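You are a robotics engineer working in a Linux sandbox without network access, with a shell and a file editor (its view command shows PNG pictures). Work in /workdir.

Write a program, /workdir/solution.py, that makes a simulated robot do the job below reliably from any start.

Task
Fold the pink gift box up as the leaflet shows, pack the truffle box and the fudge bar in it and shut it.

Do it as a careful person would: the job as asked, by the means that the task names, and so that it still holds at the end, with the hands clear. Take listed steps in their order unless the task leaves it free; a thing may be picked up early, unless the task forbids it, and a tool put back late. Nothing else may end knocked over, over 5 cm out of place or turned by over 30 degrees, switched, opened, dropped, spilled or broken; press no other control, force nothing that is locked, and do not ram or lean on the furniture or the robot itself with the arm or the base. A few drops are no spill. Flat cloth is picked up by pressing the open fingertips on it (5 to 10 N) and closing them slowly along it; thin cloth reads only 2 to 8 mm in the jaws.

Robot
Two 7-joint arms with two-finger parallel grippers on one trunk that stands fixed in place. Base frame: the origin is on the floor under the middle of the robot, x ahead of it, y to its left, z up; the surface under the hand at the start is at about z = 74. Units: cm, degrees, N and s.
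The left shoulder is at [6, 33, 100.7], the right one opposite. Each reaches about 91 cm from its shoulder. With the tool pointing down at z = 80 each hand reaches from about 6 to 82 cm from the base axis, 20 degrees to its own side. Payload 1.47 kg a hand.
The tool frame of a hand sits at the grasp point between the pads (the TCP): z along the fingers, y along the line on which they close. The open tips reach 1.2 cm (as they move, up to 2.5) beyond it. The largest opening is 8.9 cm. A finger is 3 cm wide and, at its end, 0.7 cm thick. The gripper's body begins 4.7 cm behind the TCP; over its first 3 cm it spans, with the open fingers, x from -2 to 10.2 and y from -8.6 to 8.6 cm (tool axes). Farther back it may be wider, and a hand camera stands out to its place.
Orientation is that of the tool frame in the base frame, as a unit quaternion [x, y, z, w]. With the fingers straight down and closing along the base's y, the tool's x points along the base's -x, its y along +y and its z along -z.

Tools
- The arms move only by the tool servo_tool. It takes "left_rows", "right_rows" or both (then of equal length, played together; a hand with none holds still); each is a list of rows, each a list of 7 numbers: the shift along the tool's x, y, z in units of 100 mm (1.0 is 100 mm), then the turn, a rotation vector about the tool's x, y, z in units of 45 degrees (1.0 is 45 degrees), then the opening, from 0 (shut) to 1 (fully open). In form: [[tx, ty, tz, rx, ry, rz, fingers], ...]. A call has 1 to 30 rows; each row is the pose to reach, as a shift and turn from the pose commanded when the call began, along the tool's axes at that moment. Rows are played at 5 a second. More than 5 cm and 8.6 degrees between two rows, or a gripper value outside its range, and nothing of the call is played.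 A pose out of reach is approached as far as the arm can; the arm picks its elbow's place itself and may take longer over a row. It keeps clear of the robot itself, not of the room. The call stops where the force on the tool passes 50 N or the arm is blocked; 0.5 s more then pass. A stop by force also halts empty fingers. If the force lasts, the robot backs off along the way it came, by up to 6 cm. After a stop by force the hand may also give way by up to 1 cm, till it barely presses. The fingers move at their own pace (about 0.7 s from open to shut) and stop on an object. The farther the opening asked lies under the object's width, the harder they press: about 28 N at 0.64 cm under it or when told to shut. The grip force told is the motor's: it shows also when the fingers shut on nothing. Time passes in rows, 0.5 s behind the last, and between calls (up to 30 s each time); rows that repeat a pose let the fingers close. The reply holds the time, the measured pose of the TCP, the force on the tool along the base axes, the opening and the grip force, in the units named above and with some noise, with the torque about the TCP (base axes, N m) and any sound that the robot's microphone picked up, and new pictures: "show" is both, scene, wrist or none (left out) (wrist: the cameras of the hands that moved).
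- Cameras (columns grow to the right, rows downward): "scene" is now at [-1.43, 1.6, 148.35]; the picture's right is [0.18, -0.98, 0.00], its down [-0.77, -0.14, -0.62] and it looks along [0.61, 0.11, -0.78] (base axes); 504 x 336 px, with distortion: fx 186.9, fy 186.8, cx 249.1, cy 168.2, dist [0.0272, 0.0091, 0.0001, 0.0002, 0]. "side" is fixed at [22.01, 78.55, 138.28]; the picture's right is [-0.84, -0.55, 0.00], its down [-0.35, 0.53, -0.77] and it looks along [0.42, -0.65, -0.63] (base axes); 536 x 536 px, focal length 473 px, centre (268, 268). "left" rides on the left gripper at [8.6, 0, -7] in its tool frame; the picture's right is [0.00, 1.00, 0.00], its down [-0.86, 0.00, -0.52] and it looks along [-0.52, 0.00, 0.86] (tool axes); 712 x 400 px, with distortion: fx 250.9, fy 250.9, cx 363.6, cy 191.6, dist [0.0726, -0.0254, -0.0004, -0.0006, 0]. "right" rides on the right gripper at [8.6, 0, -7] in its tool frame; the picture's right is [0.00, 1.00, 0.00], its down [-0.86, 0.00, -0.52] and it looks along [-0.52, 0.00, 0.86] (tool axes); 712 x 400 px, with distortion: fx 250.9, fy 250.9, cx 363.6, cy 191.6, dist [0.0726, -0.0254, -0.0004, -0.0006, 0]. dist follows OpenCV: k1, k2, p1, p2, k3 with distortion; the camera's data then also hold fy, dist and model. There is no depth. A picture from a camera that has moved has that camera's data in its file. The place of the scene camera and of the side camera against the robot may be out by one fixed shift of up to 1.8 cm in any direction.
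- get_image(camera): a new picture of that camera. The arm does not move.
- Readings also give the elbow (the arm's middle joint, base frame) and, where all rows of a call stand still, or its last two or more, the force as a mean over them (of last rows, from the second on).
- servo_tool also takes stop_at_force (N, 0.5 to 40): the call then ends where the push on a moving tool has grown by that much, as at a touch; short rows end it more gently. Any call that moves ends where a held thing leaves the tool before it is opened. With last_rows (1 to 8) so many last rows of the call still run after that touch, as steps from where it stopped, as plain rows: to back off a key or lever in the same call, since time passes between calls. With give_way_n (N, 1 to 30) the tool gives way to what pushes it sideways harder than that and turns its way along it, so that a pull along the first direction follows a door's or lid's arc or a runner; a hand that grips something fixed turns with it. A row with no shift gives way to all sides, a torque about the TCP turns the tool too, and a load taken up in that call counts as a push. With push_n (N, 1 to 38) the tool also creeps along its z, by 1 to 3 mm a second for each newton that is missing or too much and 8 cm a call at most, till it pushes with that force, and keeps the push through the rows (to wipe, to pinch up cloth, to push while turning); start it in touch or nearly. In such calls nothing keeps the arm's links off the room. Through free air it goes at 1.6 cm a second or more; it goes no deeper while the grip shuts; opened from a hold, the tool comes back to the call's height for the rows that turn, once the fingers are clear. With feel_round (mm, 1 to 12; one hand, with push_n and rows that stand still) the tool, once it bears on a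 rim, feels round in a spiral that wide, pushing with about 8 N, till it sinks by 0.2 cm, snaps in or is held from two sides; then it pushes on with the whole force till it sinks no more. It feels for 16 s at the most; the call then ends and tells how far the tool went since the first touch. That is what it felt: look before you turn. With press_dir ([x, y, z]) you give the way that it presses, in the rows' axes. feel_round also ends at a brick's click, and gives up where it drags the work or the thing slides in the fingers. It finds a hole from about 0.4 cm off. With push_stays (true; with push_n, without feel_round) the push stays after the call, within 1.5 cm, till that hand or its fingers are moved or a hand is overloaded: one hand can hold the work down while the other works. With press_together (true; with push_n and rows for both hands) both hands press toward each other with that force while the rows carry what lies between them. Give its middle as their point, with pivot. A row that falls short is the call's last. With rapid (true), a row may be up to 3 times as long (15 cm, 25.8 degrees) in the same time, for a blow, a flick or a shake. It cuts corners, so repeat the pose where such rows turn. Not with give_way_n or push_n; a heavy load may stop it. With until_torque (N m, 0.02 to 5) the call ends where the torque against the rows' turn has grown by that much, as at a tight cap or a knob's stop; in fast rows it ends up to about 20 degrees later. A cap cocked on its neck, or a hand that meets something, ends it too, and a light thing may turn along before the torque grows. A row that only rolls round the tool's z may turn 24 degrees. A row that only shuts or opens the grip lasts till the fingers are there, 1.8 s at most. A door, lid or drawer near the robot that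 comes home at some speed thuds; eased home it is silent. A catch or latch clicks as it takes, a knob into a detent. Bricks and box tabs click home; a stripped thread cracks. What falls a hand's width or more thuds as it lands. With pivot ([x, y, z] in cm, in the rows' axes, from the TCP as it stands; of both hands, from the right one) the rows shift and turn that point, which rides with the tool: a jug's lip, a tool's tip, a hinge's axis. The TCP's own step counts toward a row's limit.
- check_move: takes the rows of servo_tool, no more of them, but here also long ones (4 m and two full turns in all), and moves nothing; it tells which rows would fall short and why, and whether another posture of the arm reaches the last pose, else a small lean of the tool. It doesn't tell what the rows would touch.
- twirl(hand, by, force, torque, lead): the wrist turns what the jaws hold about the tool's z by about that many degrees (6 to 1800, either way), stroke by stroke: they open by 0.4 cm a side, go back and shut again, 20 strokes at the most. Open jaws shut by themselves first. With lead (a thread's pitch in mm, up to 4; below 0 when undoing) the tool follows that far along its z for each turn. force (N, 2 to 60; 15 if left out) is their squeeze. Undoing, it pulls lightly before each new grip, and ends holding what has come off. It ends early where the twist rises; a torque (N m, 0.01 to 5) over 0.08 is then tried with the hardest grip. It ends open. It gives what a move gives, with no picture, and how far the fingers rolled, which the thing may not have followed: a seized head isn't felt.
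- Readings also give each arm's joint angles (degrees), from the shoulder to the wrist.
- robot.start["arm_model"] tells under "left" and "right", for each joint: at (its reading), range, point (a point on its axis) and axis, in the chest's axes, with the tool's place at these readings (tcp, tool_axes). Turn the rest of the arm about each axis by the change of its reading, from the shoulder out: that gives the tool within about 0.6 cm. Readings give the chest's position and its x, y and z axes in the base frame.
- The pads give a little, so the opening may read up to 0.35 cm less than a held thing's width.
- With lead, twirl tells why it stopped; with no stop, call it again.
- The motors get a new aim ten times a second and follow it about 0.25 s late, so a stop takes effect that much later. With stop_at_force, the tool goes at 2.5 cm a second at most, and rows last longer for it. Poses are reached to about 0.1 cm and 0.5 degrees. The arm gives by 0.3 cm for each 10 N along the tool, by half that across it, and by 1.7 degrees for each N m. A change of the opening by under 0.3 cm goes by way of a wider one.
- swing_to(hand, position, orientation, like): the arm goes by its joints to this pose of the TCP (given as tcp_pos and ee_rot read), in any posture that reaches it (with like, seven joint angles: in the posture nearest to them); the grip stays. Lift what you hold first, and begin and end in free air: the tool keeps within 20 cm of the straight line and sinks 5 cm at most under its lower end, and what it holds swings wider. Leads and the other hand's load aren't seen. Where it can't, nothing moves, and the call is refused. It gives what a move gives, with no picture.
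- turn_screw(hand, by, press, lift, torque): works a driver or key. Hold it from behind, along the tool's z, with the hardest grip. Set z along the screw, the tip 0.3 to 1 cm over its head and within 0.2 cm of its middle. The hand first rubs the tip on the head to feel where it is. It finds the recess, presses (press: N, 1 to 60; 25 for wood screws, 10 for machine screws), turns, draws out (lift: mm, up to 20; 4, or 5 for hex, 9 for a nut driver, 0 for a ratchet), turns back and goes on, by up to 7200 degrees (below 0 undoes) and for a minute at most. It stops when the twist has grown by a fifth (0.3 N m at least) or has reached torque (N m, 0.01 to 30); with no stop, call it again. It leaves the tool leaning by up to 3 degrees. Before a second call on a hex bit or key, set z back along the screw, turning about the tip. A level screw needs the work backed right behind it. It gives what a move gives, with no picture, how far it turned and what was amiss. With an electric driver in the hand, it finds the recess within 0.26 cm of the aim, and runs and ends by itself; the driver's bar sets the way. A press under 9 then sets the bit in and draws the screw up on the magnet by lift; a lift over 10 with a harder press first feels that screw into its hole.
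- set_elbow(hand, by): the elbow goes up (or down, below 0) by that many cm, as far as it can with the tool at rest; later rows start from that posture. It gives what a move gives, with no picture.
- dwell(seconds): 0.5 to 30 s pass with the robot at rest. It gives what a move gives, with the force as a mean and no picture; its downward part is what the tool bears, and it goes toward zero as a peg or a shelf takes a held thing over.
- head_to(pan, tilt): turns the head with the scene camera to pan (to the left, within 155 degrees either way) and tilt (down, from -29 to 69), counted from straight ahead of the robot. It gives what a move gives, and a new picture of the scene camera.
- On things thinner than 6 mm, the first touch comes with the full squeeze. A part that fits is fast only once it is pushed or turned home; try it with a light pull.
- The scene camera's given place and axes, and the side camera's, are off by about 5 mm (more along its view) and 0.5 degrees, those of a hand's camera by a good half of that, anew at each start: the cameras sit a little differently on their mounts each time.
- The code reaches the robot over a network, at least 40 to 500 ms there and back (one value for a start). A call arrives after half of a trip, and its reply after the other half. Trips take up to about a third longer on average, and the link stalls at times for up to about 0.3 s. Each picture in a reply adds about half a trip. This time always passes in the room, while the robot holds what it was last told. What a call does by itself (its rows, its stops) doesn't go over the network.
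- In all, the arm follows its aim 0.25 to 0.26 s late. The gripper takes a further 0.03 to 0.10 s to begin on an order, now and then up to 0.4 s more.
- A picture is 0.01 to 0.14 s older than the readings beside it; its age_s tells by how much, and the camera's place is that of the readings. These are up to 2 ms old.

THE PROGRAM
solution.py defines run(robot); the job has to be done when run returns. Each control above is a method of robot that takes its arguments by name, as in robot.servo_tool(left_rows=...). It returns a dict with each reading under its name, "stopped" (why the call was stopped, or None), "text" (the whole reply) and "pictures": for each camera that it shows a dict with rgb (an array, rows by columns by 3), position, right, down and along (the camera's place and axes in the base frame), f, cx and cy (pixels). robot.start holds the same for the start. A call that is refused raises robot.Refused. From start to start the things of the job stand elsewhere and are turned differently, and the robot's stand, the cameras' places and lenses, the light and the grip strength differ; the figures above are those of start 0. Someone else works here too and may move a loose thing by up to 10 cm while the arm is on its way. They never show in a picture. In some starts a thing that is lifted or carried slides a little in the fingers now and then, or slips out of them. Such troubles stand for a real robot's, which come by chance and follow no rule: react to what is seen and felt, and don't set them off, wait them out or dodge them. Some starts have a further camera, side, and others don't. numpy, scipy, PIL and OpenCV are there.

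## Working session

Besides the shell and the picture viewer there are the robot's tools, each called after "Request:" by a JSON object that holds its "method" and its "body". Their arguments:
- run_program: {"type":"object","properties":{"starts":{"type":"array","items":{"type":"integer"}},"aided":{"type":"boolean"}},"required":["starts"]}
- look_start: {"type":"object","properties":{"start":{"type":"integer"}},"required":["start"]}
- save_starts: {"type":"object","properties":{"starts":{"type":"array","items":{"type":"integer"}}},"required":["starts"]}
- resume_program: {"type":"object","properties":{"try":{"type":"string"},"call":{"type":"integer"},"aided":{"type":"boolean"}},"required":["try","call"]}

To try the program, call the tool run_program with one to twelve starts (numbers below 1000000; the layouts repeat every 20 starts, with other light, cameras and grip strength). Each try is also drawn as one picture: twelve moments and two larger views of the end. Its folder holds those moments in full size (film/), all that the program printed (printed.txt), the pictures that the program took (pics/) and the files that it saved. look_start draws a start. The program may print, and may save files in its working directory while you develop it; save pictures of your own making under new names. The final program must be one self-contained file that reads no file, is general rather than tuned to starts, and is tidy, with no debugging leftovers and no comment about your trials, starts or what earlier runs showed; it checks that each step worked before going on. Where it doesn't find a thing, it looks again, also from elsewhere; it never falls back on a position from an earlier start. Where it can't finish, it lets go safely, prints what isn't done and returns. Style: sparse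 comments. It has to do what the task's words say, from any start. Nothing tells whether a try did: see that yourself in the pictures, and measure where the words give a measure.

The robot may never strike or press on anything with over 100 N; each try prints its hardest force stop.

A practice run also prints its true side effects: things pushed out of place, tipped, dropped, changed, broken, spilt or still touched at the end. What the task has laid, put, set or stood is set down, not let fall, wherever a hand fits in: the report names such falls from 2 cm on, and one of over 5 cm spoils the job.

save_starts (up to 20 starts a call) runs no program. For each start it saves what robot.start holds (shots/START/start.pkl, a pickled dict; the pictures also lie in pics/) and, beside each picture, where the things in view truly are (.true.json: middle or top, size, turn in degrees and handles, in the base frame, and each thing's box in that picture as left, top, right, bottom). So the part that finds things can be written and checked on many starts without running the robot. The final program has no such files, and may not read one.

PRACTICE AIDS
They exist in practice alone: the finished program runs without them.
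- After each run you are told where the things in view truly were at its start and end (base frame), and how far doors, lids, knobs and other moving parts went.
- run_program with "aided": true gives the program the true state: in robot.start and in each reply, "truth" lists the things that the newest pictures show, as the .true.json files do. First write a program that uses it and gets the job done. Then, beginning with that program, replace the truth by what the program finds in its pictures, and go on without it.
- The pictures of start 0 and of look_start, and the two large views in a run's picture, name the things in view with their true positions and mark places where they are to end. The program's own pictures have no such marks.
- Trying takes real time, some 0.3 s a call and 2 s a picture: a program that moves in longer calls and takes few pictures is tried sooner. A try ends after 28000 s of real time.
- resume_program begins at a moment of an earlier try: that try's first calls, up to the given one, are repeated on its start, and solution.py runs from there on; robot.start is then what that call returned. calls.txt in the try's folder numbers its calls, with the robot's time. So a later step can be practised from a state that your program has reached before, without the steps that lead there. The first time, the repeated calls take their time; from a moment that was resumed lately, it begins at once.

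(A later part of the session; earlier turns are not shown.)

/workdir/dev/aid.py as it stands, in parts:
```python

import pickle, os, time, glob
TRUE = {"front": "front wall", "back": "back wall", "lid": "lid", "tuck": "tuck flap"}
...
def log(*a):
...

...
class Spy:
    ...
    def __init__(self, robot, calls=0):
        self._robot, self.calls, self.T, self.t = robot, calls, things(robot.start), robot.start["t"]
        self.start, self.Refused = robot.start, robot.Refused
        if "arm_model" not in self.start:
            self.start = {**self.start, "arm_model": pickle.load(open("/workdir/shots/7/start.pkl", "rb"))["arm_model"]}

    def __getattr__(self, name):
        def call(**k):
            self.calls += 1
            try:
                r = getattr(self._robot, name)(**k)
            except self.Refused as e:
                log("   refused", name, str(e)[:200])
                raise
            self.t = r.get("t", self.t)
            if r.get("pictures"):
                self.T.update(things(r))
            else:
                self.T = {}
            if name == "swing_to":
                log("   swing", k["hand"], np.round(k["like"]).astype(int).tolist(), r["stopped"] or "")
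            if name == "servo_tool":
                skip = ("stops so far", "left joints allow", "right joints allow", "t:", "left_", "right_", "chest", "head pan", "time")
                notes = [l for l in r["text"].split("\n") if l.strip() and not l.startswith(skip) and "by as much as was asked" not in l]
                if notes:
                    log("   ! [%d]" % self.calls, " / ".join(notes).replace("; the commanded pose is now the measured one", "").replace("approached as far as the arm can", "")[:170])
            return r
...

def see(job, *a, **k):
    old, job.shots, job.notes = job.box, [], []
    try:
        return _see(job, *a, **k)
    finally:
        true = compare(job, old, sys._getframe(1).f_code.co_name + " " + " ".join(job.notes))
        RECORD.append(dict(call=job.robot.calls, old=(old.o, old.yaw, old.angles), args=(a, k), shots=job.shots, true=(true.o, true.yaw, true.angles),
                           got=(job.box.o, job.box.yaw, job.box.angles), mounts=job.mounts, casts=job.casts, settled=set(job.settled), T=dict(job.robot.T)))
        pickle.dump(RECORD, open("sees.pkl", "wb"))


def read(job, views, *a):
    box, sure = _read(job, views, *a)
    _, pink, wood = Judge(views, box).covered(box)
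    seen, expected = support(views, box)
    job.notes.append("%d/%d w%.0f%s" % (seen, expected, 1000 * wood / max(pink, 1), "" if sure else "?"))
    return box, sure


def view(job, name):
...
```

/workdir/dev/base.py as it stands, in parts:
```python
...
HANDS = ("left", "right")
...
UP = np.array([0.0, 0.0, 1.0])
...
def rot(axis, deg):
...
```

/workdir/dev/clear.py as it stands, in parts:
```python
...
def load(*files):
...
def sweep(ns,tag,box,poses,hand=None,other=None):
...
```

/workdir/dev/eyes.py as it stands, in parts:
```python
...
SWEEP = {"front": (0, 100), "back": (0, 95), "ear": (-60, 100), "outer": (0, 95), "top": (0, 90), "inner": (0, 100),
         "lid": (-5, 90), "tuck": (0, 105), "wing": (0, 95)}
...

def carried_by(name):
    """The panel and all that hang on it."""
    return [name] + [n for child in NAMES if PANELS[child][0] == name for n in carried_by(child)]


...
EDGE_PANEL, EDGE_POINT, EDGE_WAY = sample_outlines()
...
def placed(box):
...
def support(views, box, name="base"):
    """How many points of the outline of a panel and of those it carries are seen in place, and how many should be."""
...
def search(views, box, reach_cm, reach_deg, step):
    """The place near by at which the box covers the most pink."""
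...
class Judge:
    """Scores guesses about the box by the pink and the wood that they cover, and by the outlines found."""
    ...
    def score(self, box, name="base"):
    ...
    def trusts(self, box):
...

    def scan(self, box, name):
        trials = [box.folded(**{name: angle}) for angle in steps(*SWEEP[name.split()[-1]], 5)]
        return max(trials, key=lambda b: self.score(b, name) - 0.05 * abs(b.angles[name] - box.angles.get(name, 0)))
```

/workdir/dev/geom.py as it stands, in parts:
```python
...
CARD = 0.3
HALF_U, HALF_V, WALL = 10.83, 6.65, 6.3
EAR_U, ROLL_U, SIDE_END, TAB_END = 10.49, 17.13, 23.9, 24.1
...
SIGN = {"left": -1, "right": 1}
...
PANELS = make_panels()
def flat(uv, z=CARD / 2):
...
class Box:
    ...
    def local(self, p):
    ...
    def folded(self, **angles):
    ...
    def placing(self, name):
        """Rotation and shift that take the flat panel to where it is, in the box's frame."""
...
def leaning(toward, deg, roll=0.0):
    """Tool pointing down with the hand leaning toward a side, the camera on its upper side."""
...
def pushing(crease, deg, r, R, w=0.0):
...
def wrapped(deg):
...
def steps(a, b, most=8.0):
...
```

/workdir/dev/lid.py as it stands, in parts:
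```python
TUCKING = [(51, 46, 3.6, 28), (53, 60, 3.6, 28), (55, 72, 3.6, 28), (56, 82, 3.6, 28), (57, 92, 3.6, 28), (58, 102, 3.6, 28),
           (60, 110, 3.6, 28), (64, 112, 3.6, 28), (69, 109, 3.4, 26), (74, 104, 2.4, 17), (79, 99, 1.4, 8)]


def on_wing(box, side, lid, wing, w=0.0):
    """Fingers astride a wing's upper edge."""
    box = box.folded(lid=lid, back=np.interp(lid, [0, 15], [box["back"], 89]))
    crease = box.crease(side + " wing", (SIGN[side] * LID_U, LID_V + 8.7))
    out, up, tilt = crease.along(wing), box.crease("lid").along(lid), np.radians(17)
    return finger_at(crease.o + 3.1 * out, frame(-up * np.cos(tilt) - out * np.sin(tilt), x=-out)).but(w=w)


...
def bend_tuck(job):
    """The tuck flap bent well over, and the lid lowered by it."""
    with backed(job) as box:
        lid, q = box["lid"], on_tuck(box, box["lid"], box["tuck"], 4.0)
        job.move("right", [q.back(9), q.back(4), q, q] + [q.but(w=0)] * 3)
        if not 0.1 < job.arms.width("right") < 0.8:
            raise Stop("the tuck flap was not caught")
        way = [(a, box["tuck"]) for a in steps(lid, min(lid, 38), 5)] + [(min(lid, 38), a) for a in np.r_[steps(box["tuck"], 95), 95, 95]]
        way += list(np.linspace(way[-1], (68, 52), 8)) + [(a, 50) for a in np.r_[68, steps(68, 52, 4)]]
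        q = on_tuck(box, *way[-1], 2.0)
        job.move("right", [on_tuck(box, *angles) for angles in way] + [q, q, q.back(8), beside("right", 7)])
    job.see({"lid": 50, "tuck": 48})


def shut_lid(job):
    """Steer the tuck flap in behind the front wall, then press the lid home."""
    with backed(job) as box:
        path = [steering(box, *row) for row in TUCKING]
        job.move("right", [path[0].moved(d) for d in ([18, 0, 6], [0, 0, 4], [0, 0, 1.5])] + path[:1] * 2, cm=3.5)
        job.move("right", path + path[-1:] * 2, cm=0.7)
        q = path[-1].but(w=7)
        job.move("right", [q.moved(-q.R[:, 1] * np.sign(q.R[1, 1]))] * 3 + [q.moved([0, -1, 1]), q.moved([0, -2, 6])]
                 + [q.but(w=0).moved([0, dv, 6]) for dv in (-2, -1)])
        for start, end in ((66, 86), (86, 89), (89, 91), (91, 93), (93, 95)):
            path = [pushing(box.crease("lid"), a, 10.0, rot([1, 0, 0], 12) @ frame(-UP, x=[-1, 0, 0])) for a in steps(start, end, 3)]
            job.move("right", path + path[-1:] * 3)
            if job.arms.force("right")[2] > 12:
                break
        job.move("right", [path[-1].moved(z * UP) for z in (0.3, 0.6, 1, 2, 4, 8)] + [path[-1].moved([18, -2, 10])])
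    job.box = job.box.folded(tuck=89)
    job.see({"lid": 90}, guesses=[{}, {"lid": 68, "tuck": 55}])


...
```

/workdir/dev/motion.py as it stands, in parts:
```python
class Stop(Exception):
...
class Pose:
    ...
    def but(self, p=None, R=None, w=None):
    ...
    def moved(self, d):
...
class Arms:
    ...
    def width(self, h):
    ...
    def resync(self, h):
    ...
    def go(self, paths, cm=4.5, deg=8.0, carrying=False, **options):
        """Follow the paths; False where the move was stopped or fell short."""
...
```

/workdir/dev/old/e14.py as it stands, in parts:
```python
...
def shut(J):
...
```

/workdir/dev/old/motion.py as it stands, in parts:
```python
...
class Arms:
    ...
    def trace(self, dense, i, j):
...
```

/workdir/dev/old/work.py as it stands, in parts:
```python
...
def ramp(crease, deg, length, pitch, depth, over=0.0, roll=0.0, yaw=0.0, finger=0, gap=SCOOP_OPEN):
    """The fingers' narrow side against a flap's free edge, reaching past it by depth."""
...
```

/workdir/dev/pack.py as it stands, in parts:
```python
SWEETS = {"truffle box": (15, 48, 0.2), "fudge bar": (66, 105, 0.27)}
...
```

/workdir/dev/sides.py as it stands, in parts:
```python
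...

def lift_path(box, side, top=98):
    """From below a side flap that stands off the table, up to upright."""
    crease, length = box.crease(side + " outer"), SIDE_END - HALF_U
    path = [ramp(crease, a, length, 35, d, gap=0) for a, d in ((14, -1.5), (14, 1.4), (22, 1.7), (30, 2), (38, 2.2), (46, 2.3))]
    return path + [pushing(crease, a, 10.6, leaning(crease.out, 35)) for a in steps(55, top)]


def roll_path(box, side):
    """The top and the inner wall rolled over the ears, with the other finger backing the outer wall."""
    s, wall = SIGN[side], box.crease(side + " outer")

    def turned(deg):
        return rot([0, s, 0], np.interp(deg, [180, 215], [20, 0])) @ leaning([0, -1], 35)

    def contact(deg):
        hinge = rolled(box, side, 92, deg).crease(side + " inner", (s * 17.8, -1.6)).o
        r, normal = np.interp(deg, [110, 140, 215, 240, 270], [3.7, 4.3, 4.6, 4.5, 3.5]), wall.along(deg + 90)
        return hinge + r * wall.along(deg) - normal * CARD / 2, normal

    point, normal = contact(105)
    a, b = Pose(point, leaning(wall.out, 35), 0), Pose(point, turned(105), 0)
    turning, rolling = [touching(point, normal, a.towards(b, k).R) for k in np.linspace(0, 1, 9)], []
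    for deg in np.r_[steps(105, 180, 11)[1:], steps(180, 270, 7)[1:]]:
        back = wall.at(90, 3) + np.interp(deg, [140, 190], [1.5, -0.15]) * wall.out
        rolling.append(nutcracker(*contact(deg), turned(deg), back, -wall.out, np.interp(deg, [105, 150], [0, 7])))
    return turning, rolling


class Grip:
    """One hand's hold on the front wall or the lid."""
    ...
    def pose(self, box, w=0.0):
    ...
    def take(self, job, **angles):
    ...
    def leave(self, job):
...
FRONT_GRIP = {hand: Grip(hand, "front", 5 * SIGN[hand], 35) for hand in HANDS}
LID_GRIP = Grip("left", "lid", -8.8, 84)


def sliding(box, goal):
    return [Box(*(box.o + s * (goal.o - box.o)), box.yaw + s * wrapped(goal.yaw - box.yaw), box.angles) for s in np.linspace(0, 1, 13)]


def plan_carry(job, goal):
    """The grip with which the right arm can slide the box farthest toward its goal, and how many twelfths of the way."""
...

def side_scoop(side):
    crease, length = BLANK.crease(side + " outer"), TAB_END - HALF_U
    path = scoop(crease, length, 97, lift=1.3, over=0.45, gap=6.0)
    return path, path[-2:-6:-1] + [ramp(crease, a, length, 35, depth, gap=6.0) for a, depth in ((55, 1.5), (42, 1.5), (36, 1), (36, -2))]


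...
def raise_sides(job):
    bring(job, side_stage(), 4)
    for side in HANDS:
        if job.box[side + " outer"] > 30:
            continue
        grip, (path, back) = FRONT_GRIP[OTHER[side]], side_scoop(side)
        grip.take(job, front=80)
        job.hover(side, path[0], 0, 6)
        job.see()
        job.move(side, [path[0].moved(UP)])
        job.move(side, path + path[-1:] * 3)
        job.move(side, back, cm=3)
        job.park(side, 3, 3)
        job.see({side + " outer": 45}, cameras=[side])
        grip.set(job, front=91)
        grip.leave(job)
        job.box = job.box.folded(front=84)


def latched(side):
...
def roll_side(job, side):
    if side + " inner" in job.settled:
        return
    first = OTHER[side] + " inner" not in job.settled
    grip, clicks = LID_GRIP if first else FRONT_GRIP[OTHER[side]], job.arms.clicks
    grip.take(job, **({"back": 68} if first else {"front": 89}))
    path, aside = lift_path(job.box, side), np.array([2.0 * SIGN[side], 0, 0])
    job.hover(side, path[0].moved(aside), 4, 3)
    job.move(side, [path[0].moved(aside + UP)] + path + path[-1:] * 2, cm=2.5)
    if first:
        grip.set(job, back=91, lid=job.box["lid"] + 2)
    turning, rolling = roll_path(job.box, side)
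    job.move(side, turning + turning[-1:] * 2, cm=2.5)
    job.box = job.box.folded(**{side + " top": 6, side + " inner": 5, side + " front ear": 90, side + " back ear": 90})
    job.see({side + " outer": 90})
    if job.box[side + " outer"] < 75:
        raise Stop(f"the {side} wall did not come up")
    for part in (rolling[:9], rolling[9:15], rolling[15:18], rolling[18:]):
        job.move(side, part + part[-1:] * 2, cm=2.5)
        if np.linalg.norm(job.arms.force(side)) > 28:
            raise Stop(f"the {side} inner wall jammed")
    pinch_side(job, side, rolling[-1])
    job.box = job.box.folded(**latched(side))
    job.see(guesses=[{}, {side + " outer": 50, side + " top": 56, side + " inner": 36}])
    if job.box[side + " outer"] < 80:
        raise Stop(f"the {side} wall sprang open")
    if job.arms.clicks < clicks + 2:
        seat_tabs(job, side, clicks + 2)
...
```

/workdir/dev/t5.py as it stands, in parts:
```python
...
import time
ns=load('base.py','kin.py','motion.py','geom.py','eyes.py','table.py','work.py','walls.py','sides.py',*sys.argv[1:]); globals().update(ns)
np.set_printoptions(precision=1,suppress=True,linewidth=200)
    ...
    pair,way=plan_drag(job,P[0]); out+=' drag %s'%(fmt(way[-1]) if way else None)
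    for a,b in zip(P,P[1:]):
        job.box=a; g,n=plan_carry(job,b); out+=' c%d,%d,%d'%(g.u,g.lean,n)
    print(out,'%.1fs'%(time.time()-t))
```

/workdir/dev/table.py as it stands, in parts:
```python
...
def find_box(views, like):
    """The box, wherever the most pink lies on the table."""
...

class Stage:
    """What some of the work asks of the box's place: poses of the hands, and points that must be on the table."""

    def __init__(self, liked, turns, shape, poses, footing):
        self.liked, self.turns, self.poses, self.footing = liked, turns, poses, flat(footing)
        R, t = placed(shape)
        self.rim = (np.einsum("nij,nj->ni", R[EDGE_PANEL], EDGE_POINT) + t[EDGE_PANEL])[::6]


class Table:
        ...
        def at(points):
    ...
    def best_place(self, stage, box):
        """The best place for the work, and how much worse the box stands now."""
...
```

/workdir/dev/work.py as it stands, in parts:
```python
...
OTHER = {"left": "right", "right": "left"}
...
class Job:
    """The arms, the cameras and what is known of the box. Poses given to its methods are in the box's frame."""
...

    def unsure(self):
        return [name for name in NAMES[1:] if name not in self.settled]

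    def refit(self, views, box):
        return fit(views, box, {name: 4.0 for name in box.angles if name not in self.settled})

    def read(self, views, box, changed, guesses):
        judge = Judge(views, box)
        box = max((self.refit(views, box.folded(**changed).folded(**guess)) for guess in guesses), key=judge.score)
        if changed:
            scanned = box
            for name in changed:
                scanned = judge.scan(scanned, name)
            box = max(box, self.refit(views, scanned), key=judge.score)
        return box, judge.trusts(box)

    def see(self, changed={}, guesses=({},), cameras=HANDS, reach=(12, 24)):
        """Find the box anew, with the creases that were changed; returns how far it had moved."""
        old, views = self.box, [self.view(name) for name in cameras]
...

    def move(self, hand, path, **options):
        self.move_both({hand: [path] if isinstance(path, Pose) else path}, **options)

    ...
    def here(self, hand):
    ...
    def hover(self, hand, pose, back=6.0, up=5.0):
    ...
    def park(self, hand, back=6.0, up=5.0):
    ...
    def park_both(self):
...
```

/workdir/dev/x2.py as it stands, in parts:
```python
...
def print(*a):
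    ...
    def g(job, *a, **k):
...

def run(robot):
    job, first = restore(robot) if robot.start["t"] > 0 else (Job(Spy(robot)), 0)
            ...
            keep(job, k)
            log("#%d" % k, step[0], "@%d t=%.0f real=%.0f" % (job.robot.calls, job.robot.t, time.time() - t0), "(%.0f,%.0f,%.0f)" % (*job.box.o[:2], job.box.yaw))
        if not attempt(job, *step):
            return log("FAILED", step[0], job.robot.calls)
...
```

View /workdir/pics/a.png

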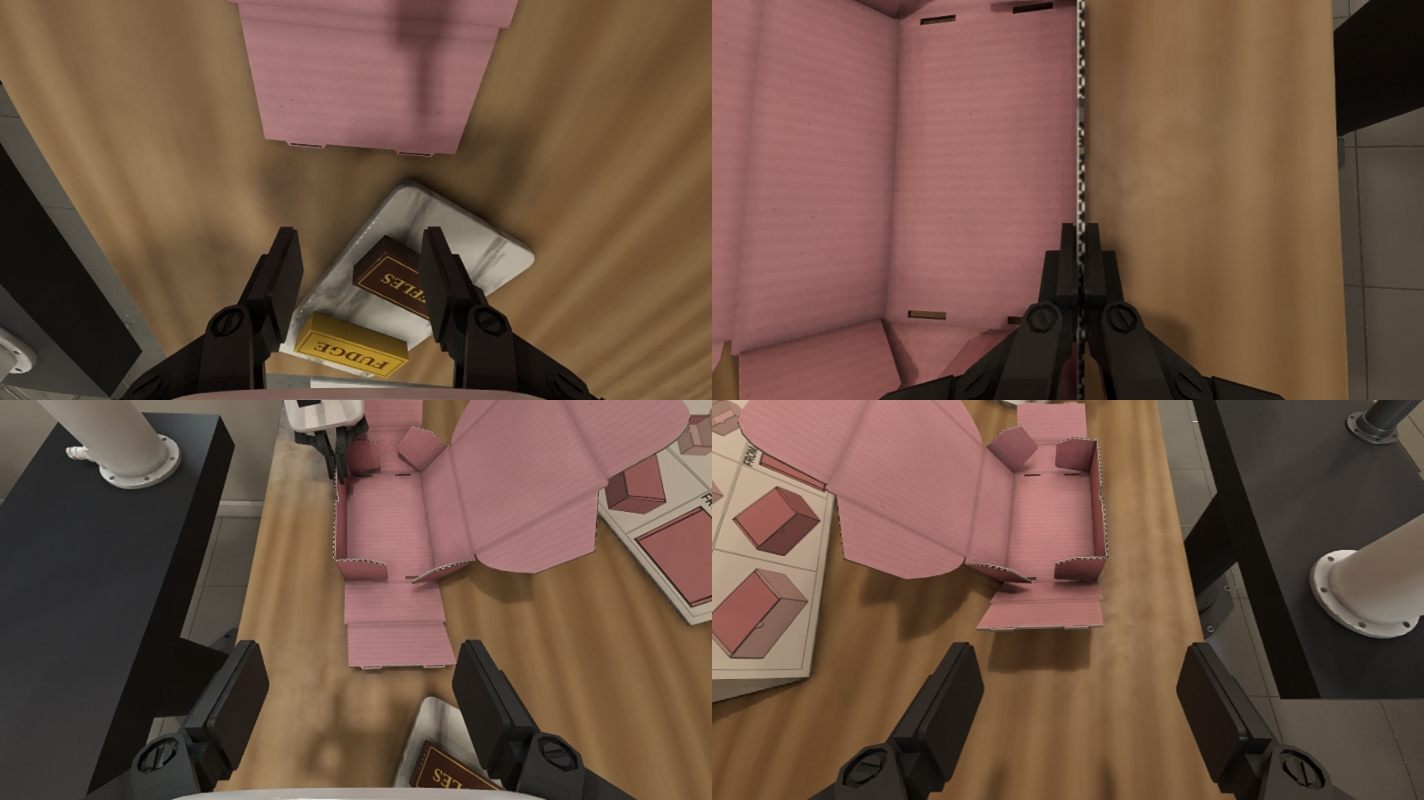

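```bash
cd /workdir/dev && python3 - <<'E'
s=open('sides.py').read()
a=s.index('def sliding'); b=s.index('def side_scoop')
s=s[:a]+'''def plan_carry(job, goal, grips):
    """The grip and the way, clear of other things, that bring the box farthest toward its goal."""
    box, table, best = job.box.folded(front=88), job.table, (np.inf,)
    rim, base, held = outline(box), flat(PANELS["base"][3]), [grip.pose(box) for grip in grips]
    for dx, dy in product((0, -5), (0, 4, 8, 12, 17)):
        way = [Box(*(box.o + s * (goal.o - box.o) + np.array([dx, dy, 0]) * np.sin(np.pi * s)), box.yaw + s * wrapped(goal.yaw - box.yaw), box.angles)
               for s in np.linspace(0, 1, 13)]
        room, foot = table.room(np.array([b.at(rim) for b in way])), np.array([b.at(base)[:, 0].min() for b in way])
        lack = 5 * np.maximum(0, min(2.5, room[0]) - room) + 2 * np.maximum(0, min(table.edge, foot[0]) - foot)
        for grip, q in zip(grips, held):
            strain = [job.arms.chain[grip.hand].strain(b.at(q.p)[None], b.R @ q.R[:, 2])[0] for b in way]
            worst = np.maximum.accumulate(lack + strain) + 0.03 * np.hypot(dx, dy) + 0.2 * (grip.u < 0) + 0.5 * (grip.hand == "left")
            best = min(best, *((worst[n] + (12 - n) / 2, grip, way[:n + 1]) for n in (12, 9, 6, 4)), key=lambda c: c[0])
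    return best[1:]


def bring(job, stage, slack=1.0):
    """Slide the box by its front wall to a good place for the next work."""
    for _ in range(3):
        goal, worse = job.table.best_place(stage, job.box)
        if worse < slack:
            return
        rest, grip = job.box["front"], plan_carry(job, goal, CARRY_GRIPS)[0]
        grip.take(job, front=88)
        way, q = plan_carry(job, goal, [grip])[1], job.here(grip.hand)
        if job.arms.go({grip.hand: [b.pose(q.moved(0.25 * UP)) for b in way] + [way[-1].pose(q)] * 2}, cm=2, deg=4):
            job.box = way[-1]
        grip.leave(job)
        job.box = job.box.folded(front=rest)
        job.park_both()
        job.see(reach=(12, 45))


'''+s[b:]
s=s.replace('''LID_GRIP = Grip("left", "lid", -8.8, 84)
''','''LID_GRIP = Grip("left", "lid", -8.8, 84)
CARRY_GRIPS = [Grip(hand, "front", u, lean) for hand, u, lean in product(HANDS, (4, -4), (0, 20))]
''')
# bent flaps
a=s.index('def lift_path'); b=s.index('def roll_path')
s=s[:a]+'''def bend(box, side):
    return max(0.0, box[side + " top"] + box[side + " inner"])


def rise(box, side, u=SIDE_END):
    """The angle at which a point of the side flap stands, seen from the flap's foot."""
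    R, t = box.placing(side + " inner")
    p = R @ flat([SIGN[side] * u, 0]) + t
    return np.degrees(np.arctan2(p[2] - CARD / 2, SIGN[side] * p[0] - HALF_U))


def flap_shapes(side):
    return [{side + " outer": outer, side + " top": 0.45 * bent, side + " inner": 0.55 * bent}
            for outer, bent in product(steps(0, 90, 7.5), (0, 15, 30, 45, 60, 80, 100, 120))]


def lift_path(box, side, top=98):
    """From below a side flap that stands off the table, up to upright."""
    crease, length, aside = box.crease(side + " outer"), SIDE_END - HALF_U, np.array([2.0 * SIGN[side], 0, 0])
    path = [ramp(crease, a, length, 35, d, gap=0) for a, d in ((14, -1.5), (14, 1.4), (22, 1.7), (30, 2), (38, 2.2), (46, 2.3))]
    path += [pushing(crease, a, 10.6, leaning(crease.out, 35)) for a in steps(55, top + rise(box, side, 21.4) - box[side + " outer"])]
    return [path[0].moved(aside + UP)] + path


'''+s[b:]
s=s.replace('''    point, normal = contact(105)
    a, b = Pose(point, leaning(wall.out, 35), 0), Pose(point, turned(105), 0)''','''    first = 105 + min(bend(box, side), 40)
    point, normal = contact(first)
    a, b = Pose(point, leaning(wall.out, 35), 0), Pose(point, turned(first), 0)''')
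s=s.replace("for deg in np.r_[steps(105, 180, 11)[1:], steps(180, 270, 7)[1:]]:","for deg in np.r_[np.linspace(first, 180, 8)[1:], steps(180, 270, 7)[1:]]:")
s=s.replace("np.interp(deg, [105, 150], [0, 7])))","np.interp(deg, [first, max(150, first + 20)], [0, 7])))")
s=s.replace('''        grip, (path, back) = FRONT_GRIP[OTHER[side]], side_scoop(side)
        grip.take(job, front=80)
        job.hover(side, path[0], 0, 6)
        job.see()
        job.move(side, [path[0].moved(UP)])
        job.move(side, path + path[-1:] * 3)
        job.move(side, back, cm=3)
        job.park(side, 3, 3)
        job.see({side + " outer": 45}, cameras=[side])
''','''        grip, (path, back) = FRONT_GRIP[OTHER[side]], side_scoop(side)
        if rise(job.box, side) > 14:
            path = lift_path(job.box, side)
            back = path[:0:-1]
        grip.take(job, front=80)
        job.hover(side, path[0], 0, 6)
        job.see(cameras=[side])
        job.move(side, [path[0].moved(UP)])
        job.move(side, path + path[-1:] * 3)
        job.move(side, back, cm=3)
        job.park(side, 3, 3)
        job.see({side + " outer": 45}, flap_shapes(side), [side])
''')
s=s.replace('''    path, aside = lift_path(job.box, side), np.array([2.0 * SIGN[side], 0, 0])
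    job.hover(side, path[0].moved(aside), 4, 3)
    job.move(side, [path[0].moved(aside + UP)] + path + path[-1:] * 2, cm=2.5)
''','''    path = lift_path(job.box, side)
    job.hover(side, path[0], 4, 2)
    job.move(side, path + path[-1:] * 2, cm=2.5)
''')
s=s.replace('''    job.box = job.box.folded(**{side + " top": 6, side + " inner": 5, side + " front ear": 90, side + " back ear": 90})
''','''    job.box = job.box.folded(**{side + " top": job.box[side + " top"] + 6, side + " inner": job.box[side + " inner"] + 5,
                                side + " front ear": 90, side + " back ear": 90})
''')
s=s.replace('''    job.see(guesses=[{}, {side + " outer": 50, side + " top": 56, side + " inner": 36}])''','''    job.see(guesses=flap_shapes(side))''')
s=s.replace('''    if side + " inner" in job.settled:
        return
    first =''','''    first =''')
open('sides.py','w').write(s)

s=open('table.py').read()
s=s.replace('''        R, t = placed(shape)
        self.rim = (np.einsum("nij,nj->ni", R[EDGE_PANEL], EDGE_POINT) + t[EDGE_PANEL])[::6]
''','''        self.rim = outline(shape)
''')
s=s.replace('''class Stage:''','''def outline(box):
    R, t = placed(box)
    return box.local(np.einsum("nij,nj->ni", R[EDGE_PANEL], EDGE_POINT) + t[EDGE_PANEL])[::4]


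class Stage:''')
open('table.py','w').write(s)

s=open('eyes.py').read()
a=s.index('    def scan(self')
s=s[:a]+'''    def scan(self, box, guesses):
        """The best of these guesses about some creases, with a slight liking for the angles expected."""
        def worth(guess):
            return self.score(box.folded(**guess), next(iter(guess))) - 0.05 * sum(abs(a - box[name]) for name, a in guess.items())

        return box.folded(**max([{name: box[name] for name in guesses[0]}, *guesses], key=worth))
'''
open('eyes.py','w').write(s)

s=open('work.py').read()
a=s.index('    def unsure'); b=s.index('    def refit')
s=s[:a]+s[b:]
a=s.index('    def read('); b=s.index('    def see(')
s=s[:a]+'''    def read(self, views, box, changed, guesses):
        judge = Judge(views, box)
        box = scanned = self.refit(views, box.folded(**changed))
        if guesses:
            scanned = judge.scan(scanned, guesses)
        for name in changed:
            scanned = judge.scan(scanned, [{name: angle} for angle in steps(*SWEEP[name.split()[-1]], 5)])
        if scanned.angles != box.angles:
            box = max(box, self.refit(views, scanned), key=judge.score)
        return box, judge.trusts(box)

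'''+s[b:]
s=s.replace('def see(self, changed={}, guesses=({},), cameras','def see(self, changed={}, guesses=(), cameras')
open('work.py','w').write(s)

s=open('lid.py').read()
s=s.replace('job.see({"lid": 90}, guesses=[{}, {"lid": 68, "tuck": 55}])','job.see({"lid": 90}, LID_SHAPES)')
s=s.replace('job.see({"lid": 50, "tuck": 48})','job.see({"lid": 50, "tuck": 48}, LID_SHAPES)')
s=s.replace('''

def on_wing''','''LID_SHAPES = [{"lid": lid, "tuck": tuck} for lid, tuck in product(steps(0, 82.5, 7.5), (0, 25, 50, 70))] + [{"lid": 90, "tuck": 89}]


def on_wing''',1)
s=s.replace('(79, 99, 1.4, 8)]\n\nLID','(79, 99, 1.4, 8)]\nLID')
open('lid.py','w').write(s)
E
cat > main.py <<'E'


class Step:
    """A part of the job, how to tell that it is done, and the shapes that it may leave the box in."""

    def __init__(self, words, act, done, *shapes):
        self.words, self.act, self.done, self.shapes = words, act, done, shapes


def both_sides(box, *parts):
    return min(box[f"{side} {part}"] for side in HANDS for part in parts)


STEPS = [Step("finding the flat box", survey, lambda job: job.table is not None),
         Step("folding the front wall up", raise_front, lambda job: job.box["front"] > 70, sweep("front")),
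         Step("folding the back wall up", raise_back, lambda job: job.box["back"] > 55, sweep("back")),
         Step("folding the ears in", fold_ears, lambda job: both_sides(job.box, "front ear", "back ear") > 60),
         Step("folding the side walls up", raise_sides, lambda job: both_sides(job.box, "outer") > 30, *map(flap_shapes, HANDS)),
         *[Step(f"rolling the {side} wall in", partial(roll_side, side=side), lambda job, side=side: side + " inner" in job.settled,
                sweep("back"), flap_shapes(side)) for side in ("right", "left")],
         *[Step(f"packing the {name}", partial(pack, name=name), lambda job, name=name: name in job.packed) for name in SWEETS],
         Step("shutting the lid", close_up, lambda job: job.box["lid"] > 86, LID_SHAPES, sweep("left wing"), sweep("right wing"))]


def draw_back(job):
    """Let go, and take the hands away from the box."""
    for hand in HANDS:
        job.arms.resync(hand)
    job.arms.go({hand: [q.but(w=max(q.w, job.arms.width(hand) + 2))] * 3 for hand, q in job.arms.aim.items()})
    for hand in HANDS if job.table else ():
        with suppress(Stop):
            job.park(hand, 5, 5)


def attempt(job, step):
    for tries in range(TRIES):
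        try:
            if tries and job.table:
                job.see({}, *step.shapes, cameras=list(job.mounts))
            if not step.done(job):
                step.act(job)
            if step.done(job):
                return True
            print(f"{step.words}: it did not work")
        except (Stop, job.robot.Refused) as trouble:
            print(f"{step.words}: {trouble}")
            draw_back(job)
    return False


TRIES = 4


def run(robot):
    job = Job(robot)
    for k, step in enumerate(STEPS):
        if not attempt(job, step):
            return print("Not done:", ", ".join(rest.words for rest in STEPS[k:]))
    print("The box is folded, packed and shut.")
E
python3 - <<'E'
s=open('/workdir/dev/work.py').read()
a=s.index('    def read('); b=s.index('    def move(')
s=s[:a]+'''    def read(self, views, box, changed, shapes):
        judge = Judge(views, box)
        box = scanned = self.refit(views, box.folded(**changed))
        for guesses in (*shapes, *map(sweep, changed)):
            scanned = judge.scan(scanned, guesses)
        if scanned.angles != box.angles:
            box = max(box, self.refit(views, scanned), key=judge.score)
        return box, judge.trusts(box)

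    def see(self, changed={}, *shapes, cameras=HANDS, reach=(12, 24)):
        """Find the box anew, with the creases that were changed and the other shapes it may have; returns how far it had moved."""
        old, views = self.box, [self.view(name) for name in cameras]
        box, sure = self.read(views, old, changed, shapes)
        if not sure:
            views += [self.view(name) for name in self.mounts if name not in cameras]
            judge = Judge(views, old)
            found = self.read(views, search(views, old.folded(**changed), *reach, 1.5), changed, shapes)[0]
            box = max(box, found, key=judge.score)
            if not judge.trusts(box):
                box = max(box, self.read(views, find_box(views, box), changed, shapes)[0], key=judge.score)
                if support(views, box)[0] < 60:
                    raise Stop("the box is not to be seen")
        self.box = box
        return np.linalg.norm(box.o - old.o) + abs(wrapped(box.yaw - old.yaw)) / 4

'''+s[b:]
open('/workdir/dev/work.py','w').write(s)
s=open('/workdir/dev/eyes.py').read()
s=s.replace('''def carried_by''','''def sweep(name):
    return [{name: angle} for angle in steps(*SWEEP[name.split()[-1]], 5)]


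def carried_by''',1)
open('/workdir/dev/eyes.py','w').write(s)
s=open('/workdir/dev/sides.py').read()
s=s.replace('flap_shapes(side), [side])','flap_shapes(side), cameras=[side])').replace('job.see(guesses=flap_shapes(side))','job.see({}, flap_shapes(side))')
open('/workdir/dev/sides.py','w').write(s)
s=open('/workdir/dev/x2.py').read()
s=s.replace('step[0]','step.words').replace('attempt(job, *step)','attempt(job, step)')
s=s.replace('''"@%d t=%.0f real=%.0f" % (job.robot.calls, job.robot.t, time.time() - t0)''','''"@%d t=%.0f real=%.0f" % (job.robot.calls, job.robot.t, time.time() - t0), {a: round(b) for a, b in job.robot.real.items()}''')
s=s.replace('''def run(robot):''','''_pinch = pinch_side


def pinch_side(job, side, pose):
    n = job.robot.calls
    _pinch(job, side, pose)
    log("  pinch", job.robot.widths[side][n - job.robot.calls:])


def run(robot):''')
s+='\n\nTRIES = 2\n'
open('/workdir/dev/x2.py','w').write(s)
s=open('/workdir/dev/aid.py').read()
s=s.replace('''        self.start, self.Refused = robot.start, robot.Refused
''','''        self.start, self.Refused, self.real, self.widths = robot.start, robot.Refused, {}, {h: [] for h in HANDS}
''')
s=s.replace('''            self.calls += 1
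            try:''','''            self.calls += 1
            t0 = time.time()
            try:''')
s=s.replace('''            self.t = r.get("t", self.t)
''','''            self.t = r.get("t", self.t)
            self.real[name[:3]] = self.real.get(name[:3], 0) + time.time() - t0
            with open("trace.txt", "a") as f:
                f.write("%d %.1f %s %s %s\\n" % (self.calls, self.t, name[:5], sys._getframe(1).f_code.co_name + "<" + "<".join(x.name for x in traceback.extract_stack()[::-1] if x.name not in PLUMBING)[:40],
                        [(h[0], len(k.get(h + "_rows", ())), round(r.get(h + "_gripper_width", 0), 2), r.get(h + "_mean force", r.get(h + "_wrist_force"))) for h in HANDS]))
            for h in HANDS:
                self.widths[h].append(r.get(h + "_gripper_width"))
''')
s=s.replace('import pickle, os, time, glob','import pickle, os, time, glob, traceback\nPLUMBING = ("call", "play", "go", "must", "move", "move_both", "view", "<listcomp>", "<module>", "run", "attempt", "_run_code", "_run_module_as_main", "g")')
open('/workdir/dev/aid.py','w').write(s)
s=open('/workdir/dev/t5.py').read()
s=s.replace("job.box=a; g,n=plan_carry(job,b); out+=' c%d,%d,%d'%(g.u,g.lean,n)","""job.box=a.folded(**SH.pop(0)); g,way=plan_carry(job,b,CARRY_GRIPS); rim=outline(job.box); out+=' %s%d,%d,n%d,b%.0f,r%.1f'%(g.hand[0],g.u,g.lean,len(way)-1,np.linalg.norm(way[len(way)//2].o-(way[0].o+way[-1].o)/2),T.room(np.array([w.at(rim) for w in way])).min())""")
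s=s.replace("    for a,b in zip(P,P[1:]):","    SH=[dict(front=88),dict(front=88,back=60),dict(front=88,back=88,**latched('left'),**latched('right'))]\n    for a,b in zip(P,P[1:]):")
open('/workdir/dev/t5.py','w').write(s)
E
python3 t5.py pack.py lid.py | cut -d'|' -f1,3-; python3 - <<'E'
import sys; sys.path.insert(0,'/workdir/dev')
from clear import *
ns=load('base.py','kin.py','motion.py','geom.py','eyes.py','table.py'); globals().update(ns)
for s in np.linspace(0,1,9):
    b=Box(51-2*s,14+6*s,74,-90*s,dict(front=88,back=60)); P=b.at(outline(b)); P=P[P[:,2]<75.2]
    q=np.abs((P-[57.9,-15.2,0])@rot(UP,135))[:,:2]-[6.5,12.5]; print(round(s,2),round(q.max(1).min(),1),end=' | ')
E
```

```text
 0 edge 33 (54,31,-119) | (56,14,0) 0.2 | (49,20,-90) 0.2 | (51,13,-75) 0.1 drag (51,24,-33) r-4,0,n12,b0,r6.1 r4,0,n12,b8,r2.5 r4,0,n12,b0,r5.5 1.5s
 1 edge 27 (48,18,-156) | (51,11,0) 0.2 | (48,15,-90) 0.1 | (51,13,-75) 0.1 drag (46,14,-68) r4,0,n12,b0,r3.1 r4,0,n12,b0,r4.8 r4,0,n12,b0,r16.4 1.4s
 2 edge 38 (57,12,-64) | (61,0,-10) 2.5 | (49,18,-90) 0.1 | (51,13,-75) 0.1 drag (58,6,5) r4,0,n9,b3,r2.9 r4,0,n12,b0,r2.0 r4,0,n12,b0,r13.7 1.4s
 3 edge 33 (55,8,-75) | (56,14,0) 0.2 | (48,15,-90) 0.1 | (51,13,-75) 0.1 drag (53,14,15) r-4,0,n12,b0,r11.1 r-4,0,n12,b0,r9.3 r4,0,n12,b0,r20.7 1.4s
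 4 edge 33 (52,18,-63) | (56,14,0) 0.2 | (48,15,-90) 0.1 | (51,13,-75) 0.1 drag (53,14,15) r-4,0,n12,b0,r7.1 r-4,0,n12,b4,r4.0 r4,0,n12,b0,r12.9 1.3s
 5 edge 38 (58,23,-91) | (61,12,0) 0.5 | (49,24,-90) 0.5 | (51,13,-75) 0.1 drag (58,13,2) r-4,0,n12,b0,r6.1 l4,20,n12,b0,r3.7 r4,0,n12,b0,r5.8 1.4s
 6 edge 38 (63,29,25) | (61,17,0) 2.1 | (48,15,-90) 0.1 | (51,13,-75) 0.1 drag (55,17,9) r-4,0,n12,b0,r3.1 l4,0,n12,b12,r3.1 r4,0,n12,b0,r9.3 1.3s
 7 edge 28 (48,18,-86) | (51,14,0) 0.0 | (49,20,-90) 0.2 | (51,13,-75) 0.1 drag (52,14,15) r4,0,n12,b0,r8.1 r4,0,n12,b4,r2.6 r4,0,n12,b0,r7.4 1.9s
 8 edge 24 (44,17,-127) | (50,6,0) 0.5 | (49,20,-90) 0.2 | (51,13,-75) 0.1 drag (39,18,-70) r4,0,n12,b0,r2.5 r4,0,n12,b4,r2.5 r4,0,n12,b0,r11.7 1.5s
 9 edge 33 (57,33,-53) | (56,15,0) 0.3 | (46,33,-90) 2.2 | (53,18,-80) 1.2 drag (50,22,15) r-4,0,n12,b0,r4.3 l4,0,n12,b4,r3.5 r4,20,n12,b0,r3.1 1.6s
10 edge 39 (54,20,-84) | (62,10,0) 1.0 | (49,18,-90) 0.1 | (52,12,-75) 0.2 drag (60,9,2) r-4,0,n12,b0,r2.4 r-4,0,n12,b0,r2.4 r4,0,n12,b0,r12.9 1.4s
11 edge 29 (48,10,-4) | (52,14,0) 0.1 | (49,19,-90) 0.2 | (51,13,-75) 0.1 drag (52,14,2) r4,0,n12,b0,r10.1 r4,0,n12,b0,r4.9 r4,0,n12,b0,r13.4 1.5s
12 edge 19 (43,18,8) | (50,7,0) 0.4 | (48,15,-90) 0.1 | (51,13,-75) 0.1 drag (50,7,-5) r4,0,n12,b0,r2.5 r4,0,n12,b0,r2.5 r4,0,n12,b0,r15.0 1.4s
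13 edge 20 (45,22,-9) | (50,14,0) 0.1 | (47,30,-90) 1.5 | (51,13,-75) 0.1 drag (50,16,5) r4,0,n12,b0,r3.1 r-4,20,n12,b0,r2.9 r4,20,n12,b0,r4.6 1.5s
14 edge 27 (46,27,-115) | (51,14,0) 0.0 | (49,25,-90) 0.5 | (51,13,-75) 0.1 drag (44,15,-33) r4,0,n12,b0,r9.1 r4,0,n12,b0,r4.9 r4,0,n12,b0,r6.7 1.3s
15 edge 34 (48,7,-73) | (57,14,0) 0.3 | (48,15,-90) 0.1 | (51,13,-75) 0.1 drag (54,14,15) r-4,0,n12,b0,r3.8 r-4,0,n12,b0,r3.8 r4,0,n12,b0,r24.7 1.4s
16 edge 23 (39,12,-55) | (50,14,0) 0.1 | (48,15,-90) 0.1 | (51,13,-75) 0.1 drag (50,14,2) r4,0,n12,b0,r3.0 r4,0,n12,b0,r2.7 r4,0,n12,b0,r17.0 1.3s
17 edge 23 (51,15,9) | (50,14,0) 0.1 | (49,24,-90) 0.4 | (51,13,-75) 0.1 drag (49,14,-5) r4,0,n12,b0,r3.1 r4,0,n12,b4,r2.6 r4,0,n12,b0,r6.6 1.6s
18 edge 34 (55,12,-107) | (57,14,0) 0.3 | (48,15,-90) 0.1 | (51,13,-75) 0.1 drag (57,14,2) r-4,0,n12,b0,r6.5 r-4,0,n12,b0,r6.5 r4,0,n12,b0,r16.7 1.6s
19 edge 33 (52,15,-114) | (56,14,0) 0.2 | (48,15,-90) 0.1 | (51,13,-75) 0.1 drag (53,15,-33) r-4,0,n12,b0,r7.8 r-4,0,n12,b0,r6.9 r4,0,n12,b0,r17.7 1.4s
0.0 6.5 | 0.12 5.3 | 0.25 3.9 | 0.38 2.0 | 0.5 -1.4 | 0.62 -0.6 | 0.75 -0.1 | 0.88 1.0 | 1.0 3.8 | 
```

```bash
cd /workdir/dev && ./mk && cd .. && python3 -c "import solution"
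```

```text
(no output)
```

Request:
{"method": "resume_program", "body": {"try": "041_start7", "call": 98, "aided": true}}

```text
start 7: the program ran to its end; ended at 451 s after 139 calls; force stops 0; side effects: none; picture: runs/042_start7/film.png
truly, at the start (base frame, cm): pink gift box middle [48.2, 17.1, 74.1], turned -87.0 degrees; truffle box middle [61.8, -11.3, 76.1], turned 131.0 degrees; pink gift box inside top [48.6, 17.2, 74.3], turned -87.0 degrees; fudge bar middle [54.0, -19.0, 76.1], turned 138.0 degrees; pink gift box left front ear middle [37.7, 30.0, 74.1], turned to -0.0 degrees (shut 90.0, open 0.0); pink gift box left outer wall middle [47.4, 31.1, 74.1], turned to 0.0 degrees (shut 90.0, open 0.0); pink gift box right inner wall middle [49.5, -3.7, 74.1], turned to 0.0 degrees (shut 90.0, open 0.0); pink gift box left wall top middle [47.2, 34.6, 74.1], turned to 0.0 degrees (shut 90.0, open 0.0); marble slab middle [57.9, -15.2, 74.6], turned 135.0 degrees; pink gift box front wall middle [38.4, 16.6, 74.1], turned to 0.0 degrees (shut 90.0, open 0.0); pink gift box left inner wall middle [47.0, 38.0, 74.1], turned to 0.0 degrees (shut 90.0, open 0.0); pink gift box right wall top middle [49.3, -0.3, 74.1], turned to 0.0 degrees (shut 90.0, open 0.0); pink gift box left back ear middle [57.1, 31.2, 74.1], turned to 0.0 degrees (shut 90.0, open 0.0); pink gift box right front ear middle [39.4, 3.1, 74.1], turned to -0.0 degrees (shut 90.0, open 0.0); pink gift box right outer wall middle [49.0, 3.2, 74.1], turned to 0.0 degrees (shut 90.0, open 0.0); pink gift box back wall middle [58.0, 17.7, 74.1], turned to -0.0 degrees (shut 90.0, open 0.0)
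truly, at the end (base frame, cm): pink gift box middle [46.1, 20.8, 74.1], turned -76.0 degrees; truffle box middle [61.0, -12.6, 76.1], turned 141.0 degrees; pink gift box inside top [46.5, 20.9, 74.3], turned -76.0 degrees; fudge bar middle [54.0, -19.0, 76.1], turned 138.0 degrees; pink gift box left inner wall middle [41.4, 39.1, 80.2], turned to 1.1 degrees (shut 90.0, open 0.0); pink gift box left lid wing middle [54.4, 35.4, 86.1], turned to 0.0 degrees (shut 90.0, open 0.0); pink gift box left wall top middle [42.1, 36.5, 78.1], turned to 1.0 degrees (shut 90.0, open 0.0); pink gift box right wall top middle [49.9, 6.2, 79.2], turned to 42.2 degrees (shut 90.0, open 0.0); pink gift box right inner wall middle [49.2, 8.9, 81.0], turned to 61.3 degrees (shut 90.0, open 0.0); pink gift box left back ear middle [48.3, 33.2, 78.1], turned to 71.5 degrees (shut 90.0, open 0.0); pink gift box left outer wall middle [42.8, 33.8, 76.0], turned to 36.4 degrees (shut 90.0, open 0.0); pink gift box right front ear middle [44.7, 9.5, 77.6], turned to 86.9 degrees (shut 90.0, open 0.0); pink gift box right outer wall middle [49.3, 8.3, 76.5], turned to 47.7 degrees (shut 90.0, open 0.0); pink gift box left front ear middle [39.4, 30.1, 77.6], turned to 86.7 degrees (shut 90.0, open 0.0); pink gift box right lid wing middle [60.4, 12.1, 86.1], turned to 0.0 degrees (shut 90.0, open 0.0); pink gift box right back ear middle [54.1, 11.0, 78.0], turned to 70.0 degrees (shut 90.0, open 0.0)
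truly, parts that move: pink gift box left front ear turns from 90 (shut) to 0 (open) degrees: -0 at the start, -69 to 165.8 on the way, 86.7 at the end; pink gift box left outer wall turns from 90 (shut) to 0 (open) degrees: 0 at the start, -0.1 to 90.1 on the way, 36.4 at the end; pink gift box right inner wall turns from 90 (shut) to 0 (open) degrees: 0 at the start, 0 to 110.2 on the way, 61.3 at the end; pink gift box left wall top turns from 90 (shut) to 0 (open) degrees: 0 at the start, -0.3 to 7.2 on the way, 1 at the end; pink gift box front wall turns from 90 (shut) to 0 (open) degrees: 0 at the start, 0 to 158.7 on the way, 81.3 at the end; pink gift box left inner wall turns from 90 (shut) to 0 (open) degrees: 0 at the start, 0 to 6.5 on the way, 1.1 at the end; pink gift box right wall top turns from 90 (shut) to 0 (open) degrees: 0 at the start, 0 to 89.4 on the way, 42.2 at the end; pink gift box left back ear turns from 90 (shut) to 0 (open) degrees: 0 at the start, -2 to 137.6 on the way, 71.5 at the end
```

```bash
cd /workdir/dev; ./lg 1 200
```

```text
== 042_start7/
resumed at 98 step 3 mismatch 0.34
#3 folding the ears in @98 t=173 real=0 {} (51,14,-0)
  approach 306/392 w4 [101 t=176]  | err -0.02 0.18 -0.1 
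   swing right [17, -4, -1, 136, 70, 57, -121] 
  bring 451/538 w5 [111 t=197] back=61 | err -0.05 -0.06 0.2 
  approach 338/401 w3 [114 t=200]  | err 0.02 -0.05 0.2 
  fold_ears 206/290 w3 [121 t=216] Rbe=71 | err 0.02 0.10 -0.1 
   swing right [17, -4, -1, 136, 70, 57, -121] 
  fold_ears 208/301 w3 [128 t=233] Rfe=94 | err 0.07 0.03 -0.0 Rfe+7
  approach 286/355 w2 [133 t=240] front=83 Rfe=88 | err -0.09 -0.09 0.3 
  fold_ears 193/256 w3 [140 t=256] Lbe=73 | err -0.19 -0.03 0.3 
  fold_ears 192/266 w4 [145 t=270] Lfe=94 | err -0.24 -0.08 0.2 Lfe+7
#4 folding the side walls up @147 t=276 real=238 {'ser': 216, 'get': 11, 'swi': 5} (49,21,-89)
  approach 298/385 w5 [150 t=278] front=83 | err -0.15 -0.08 0.2 Lfe+6
  raise_sides 22/27 w6? 257/575 w5 [156 t=285]  | err -0.18 -0.08 0.1 Lfe+6
  raise_sides 170/245 w7 [162 t=300] Lo=46 | err -0.22 -0.07 0.2 Lfe+6
  approach 281/363 w4 [168 t=310] Lfe=87 | err -0.02 -0.07 0.4 
  raise_sides 22/27 w1? 356/603 w5 [174 t=318]  | err 0.16 -0.03 0.3 
   swing right [18, -5, -1, 137, 71, 56, -121] 
  raise_sides 167/246 w2 [182 t=335] Ro=46 | err 0.02 0.02 0.1 
#5 rolling the right wall in @185 t=345 real=408 {'ser': 359, 'get': 23, 'swi': 10} (49,20,-88)
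  approach 317/466 w10 [188 t=347]  | err 0.04 0.00 0.2 
  roll_side 203/303 w17 [196 t=365] Lo=39 Ro=91 moved [-0.0, -0.3] -0.4 | err 0.02 0.06 0.5 Lbe-11
   ! [198] stopped in row 8 (right hand): the held thing left the tool
  pinch [1.68, 1.68, 0.97, 3.48]
  roll_side 221/364 w10 [207 t=384] front=84 Lbe=83 Rt=56 Ri=66 moved [-0.2, -0.5] -0.4 | err 0.02 -0.06 0.5 Rt-13 Ri-43
   swing right [19, -6, -2, 138, 71, 56, -121] 
  >> rolling the right wall in: it did not work
  attempt 657/944 w5 [221 t=409] front=82 back=69 Lbe=72 Ro=49 Rt=51 Ri=62 moved [-0.4, -0.3] 5.6 | err -0.01 -0.02 0.1 Rt+5 Rfe+4 Rbe+16
  approach 209/403 w17 [224 t=417] Rt=45 Ri=57 | err 0.10 0.03 -0.0 Rfe+4
  roll_side 186/332 w9 [232 t=437] back=85 lid=9 Rt=47 Ri=55 moved [0.2, -0.5] 1.0 | err 0.03 0.07 0.2 Lbe-7 Rt+5 Ri-7 Rbe+8
  >> rolling the right wall in: the right wall did not come up
   swing right [19, -7, -2, 139, 71, 55, -121] 
FAILED rolling the right wall in 237
```

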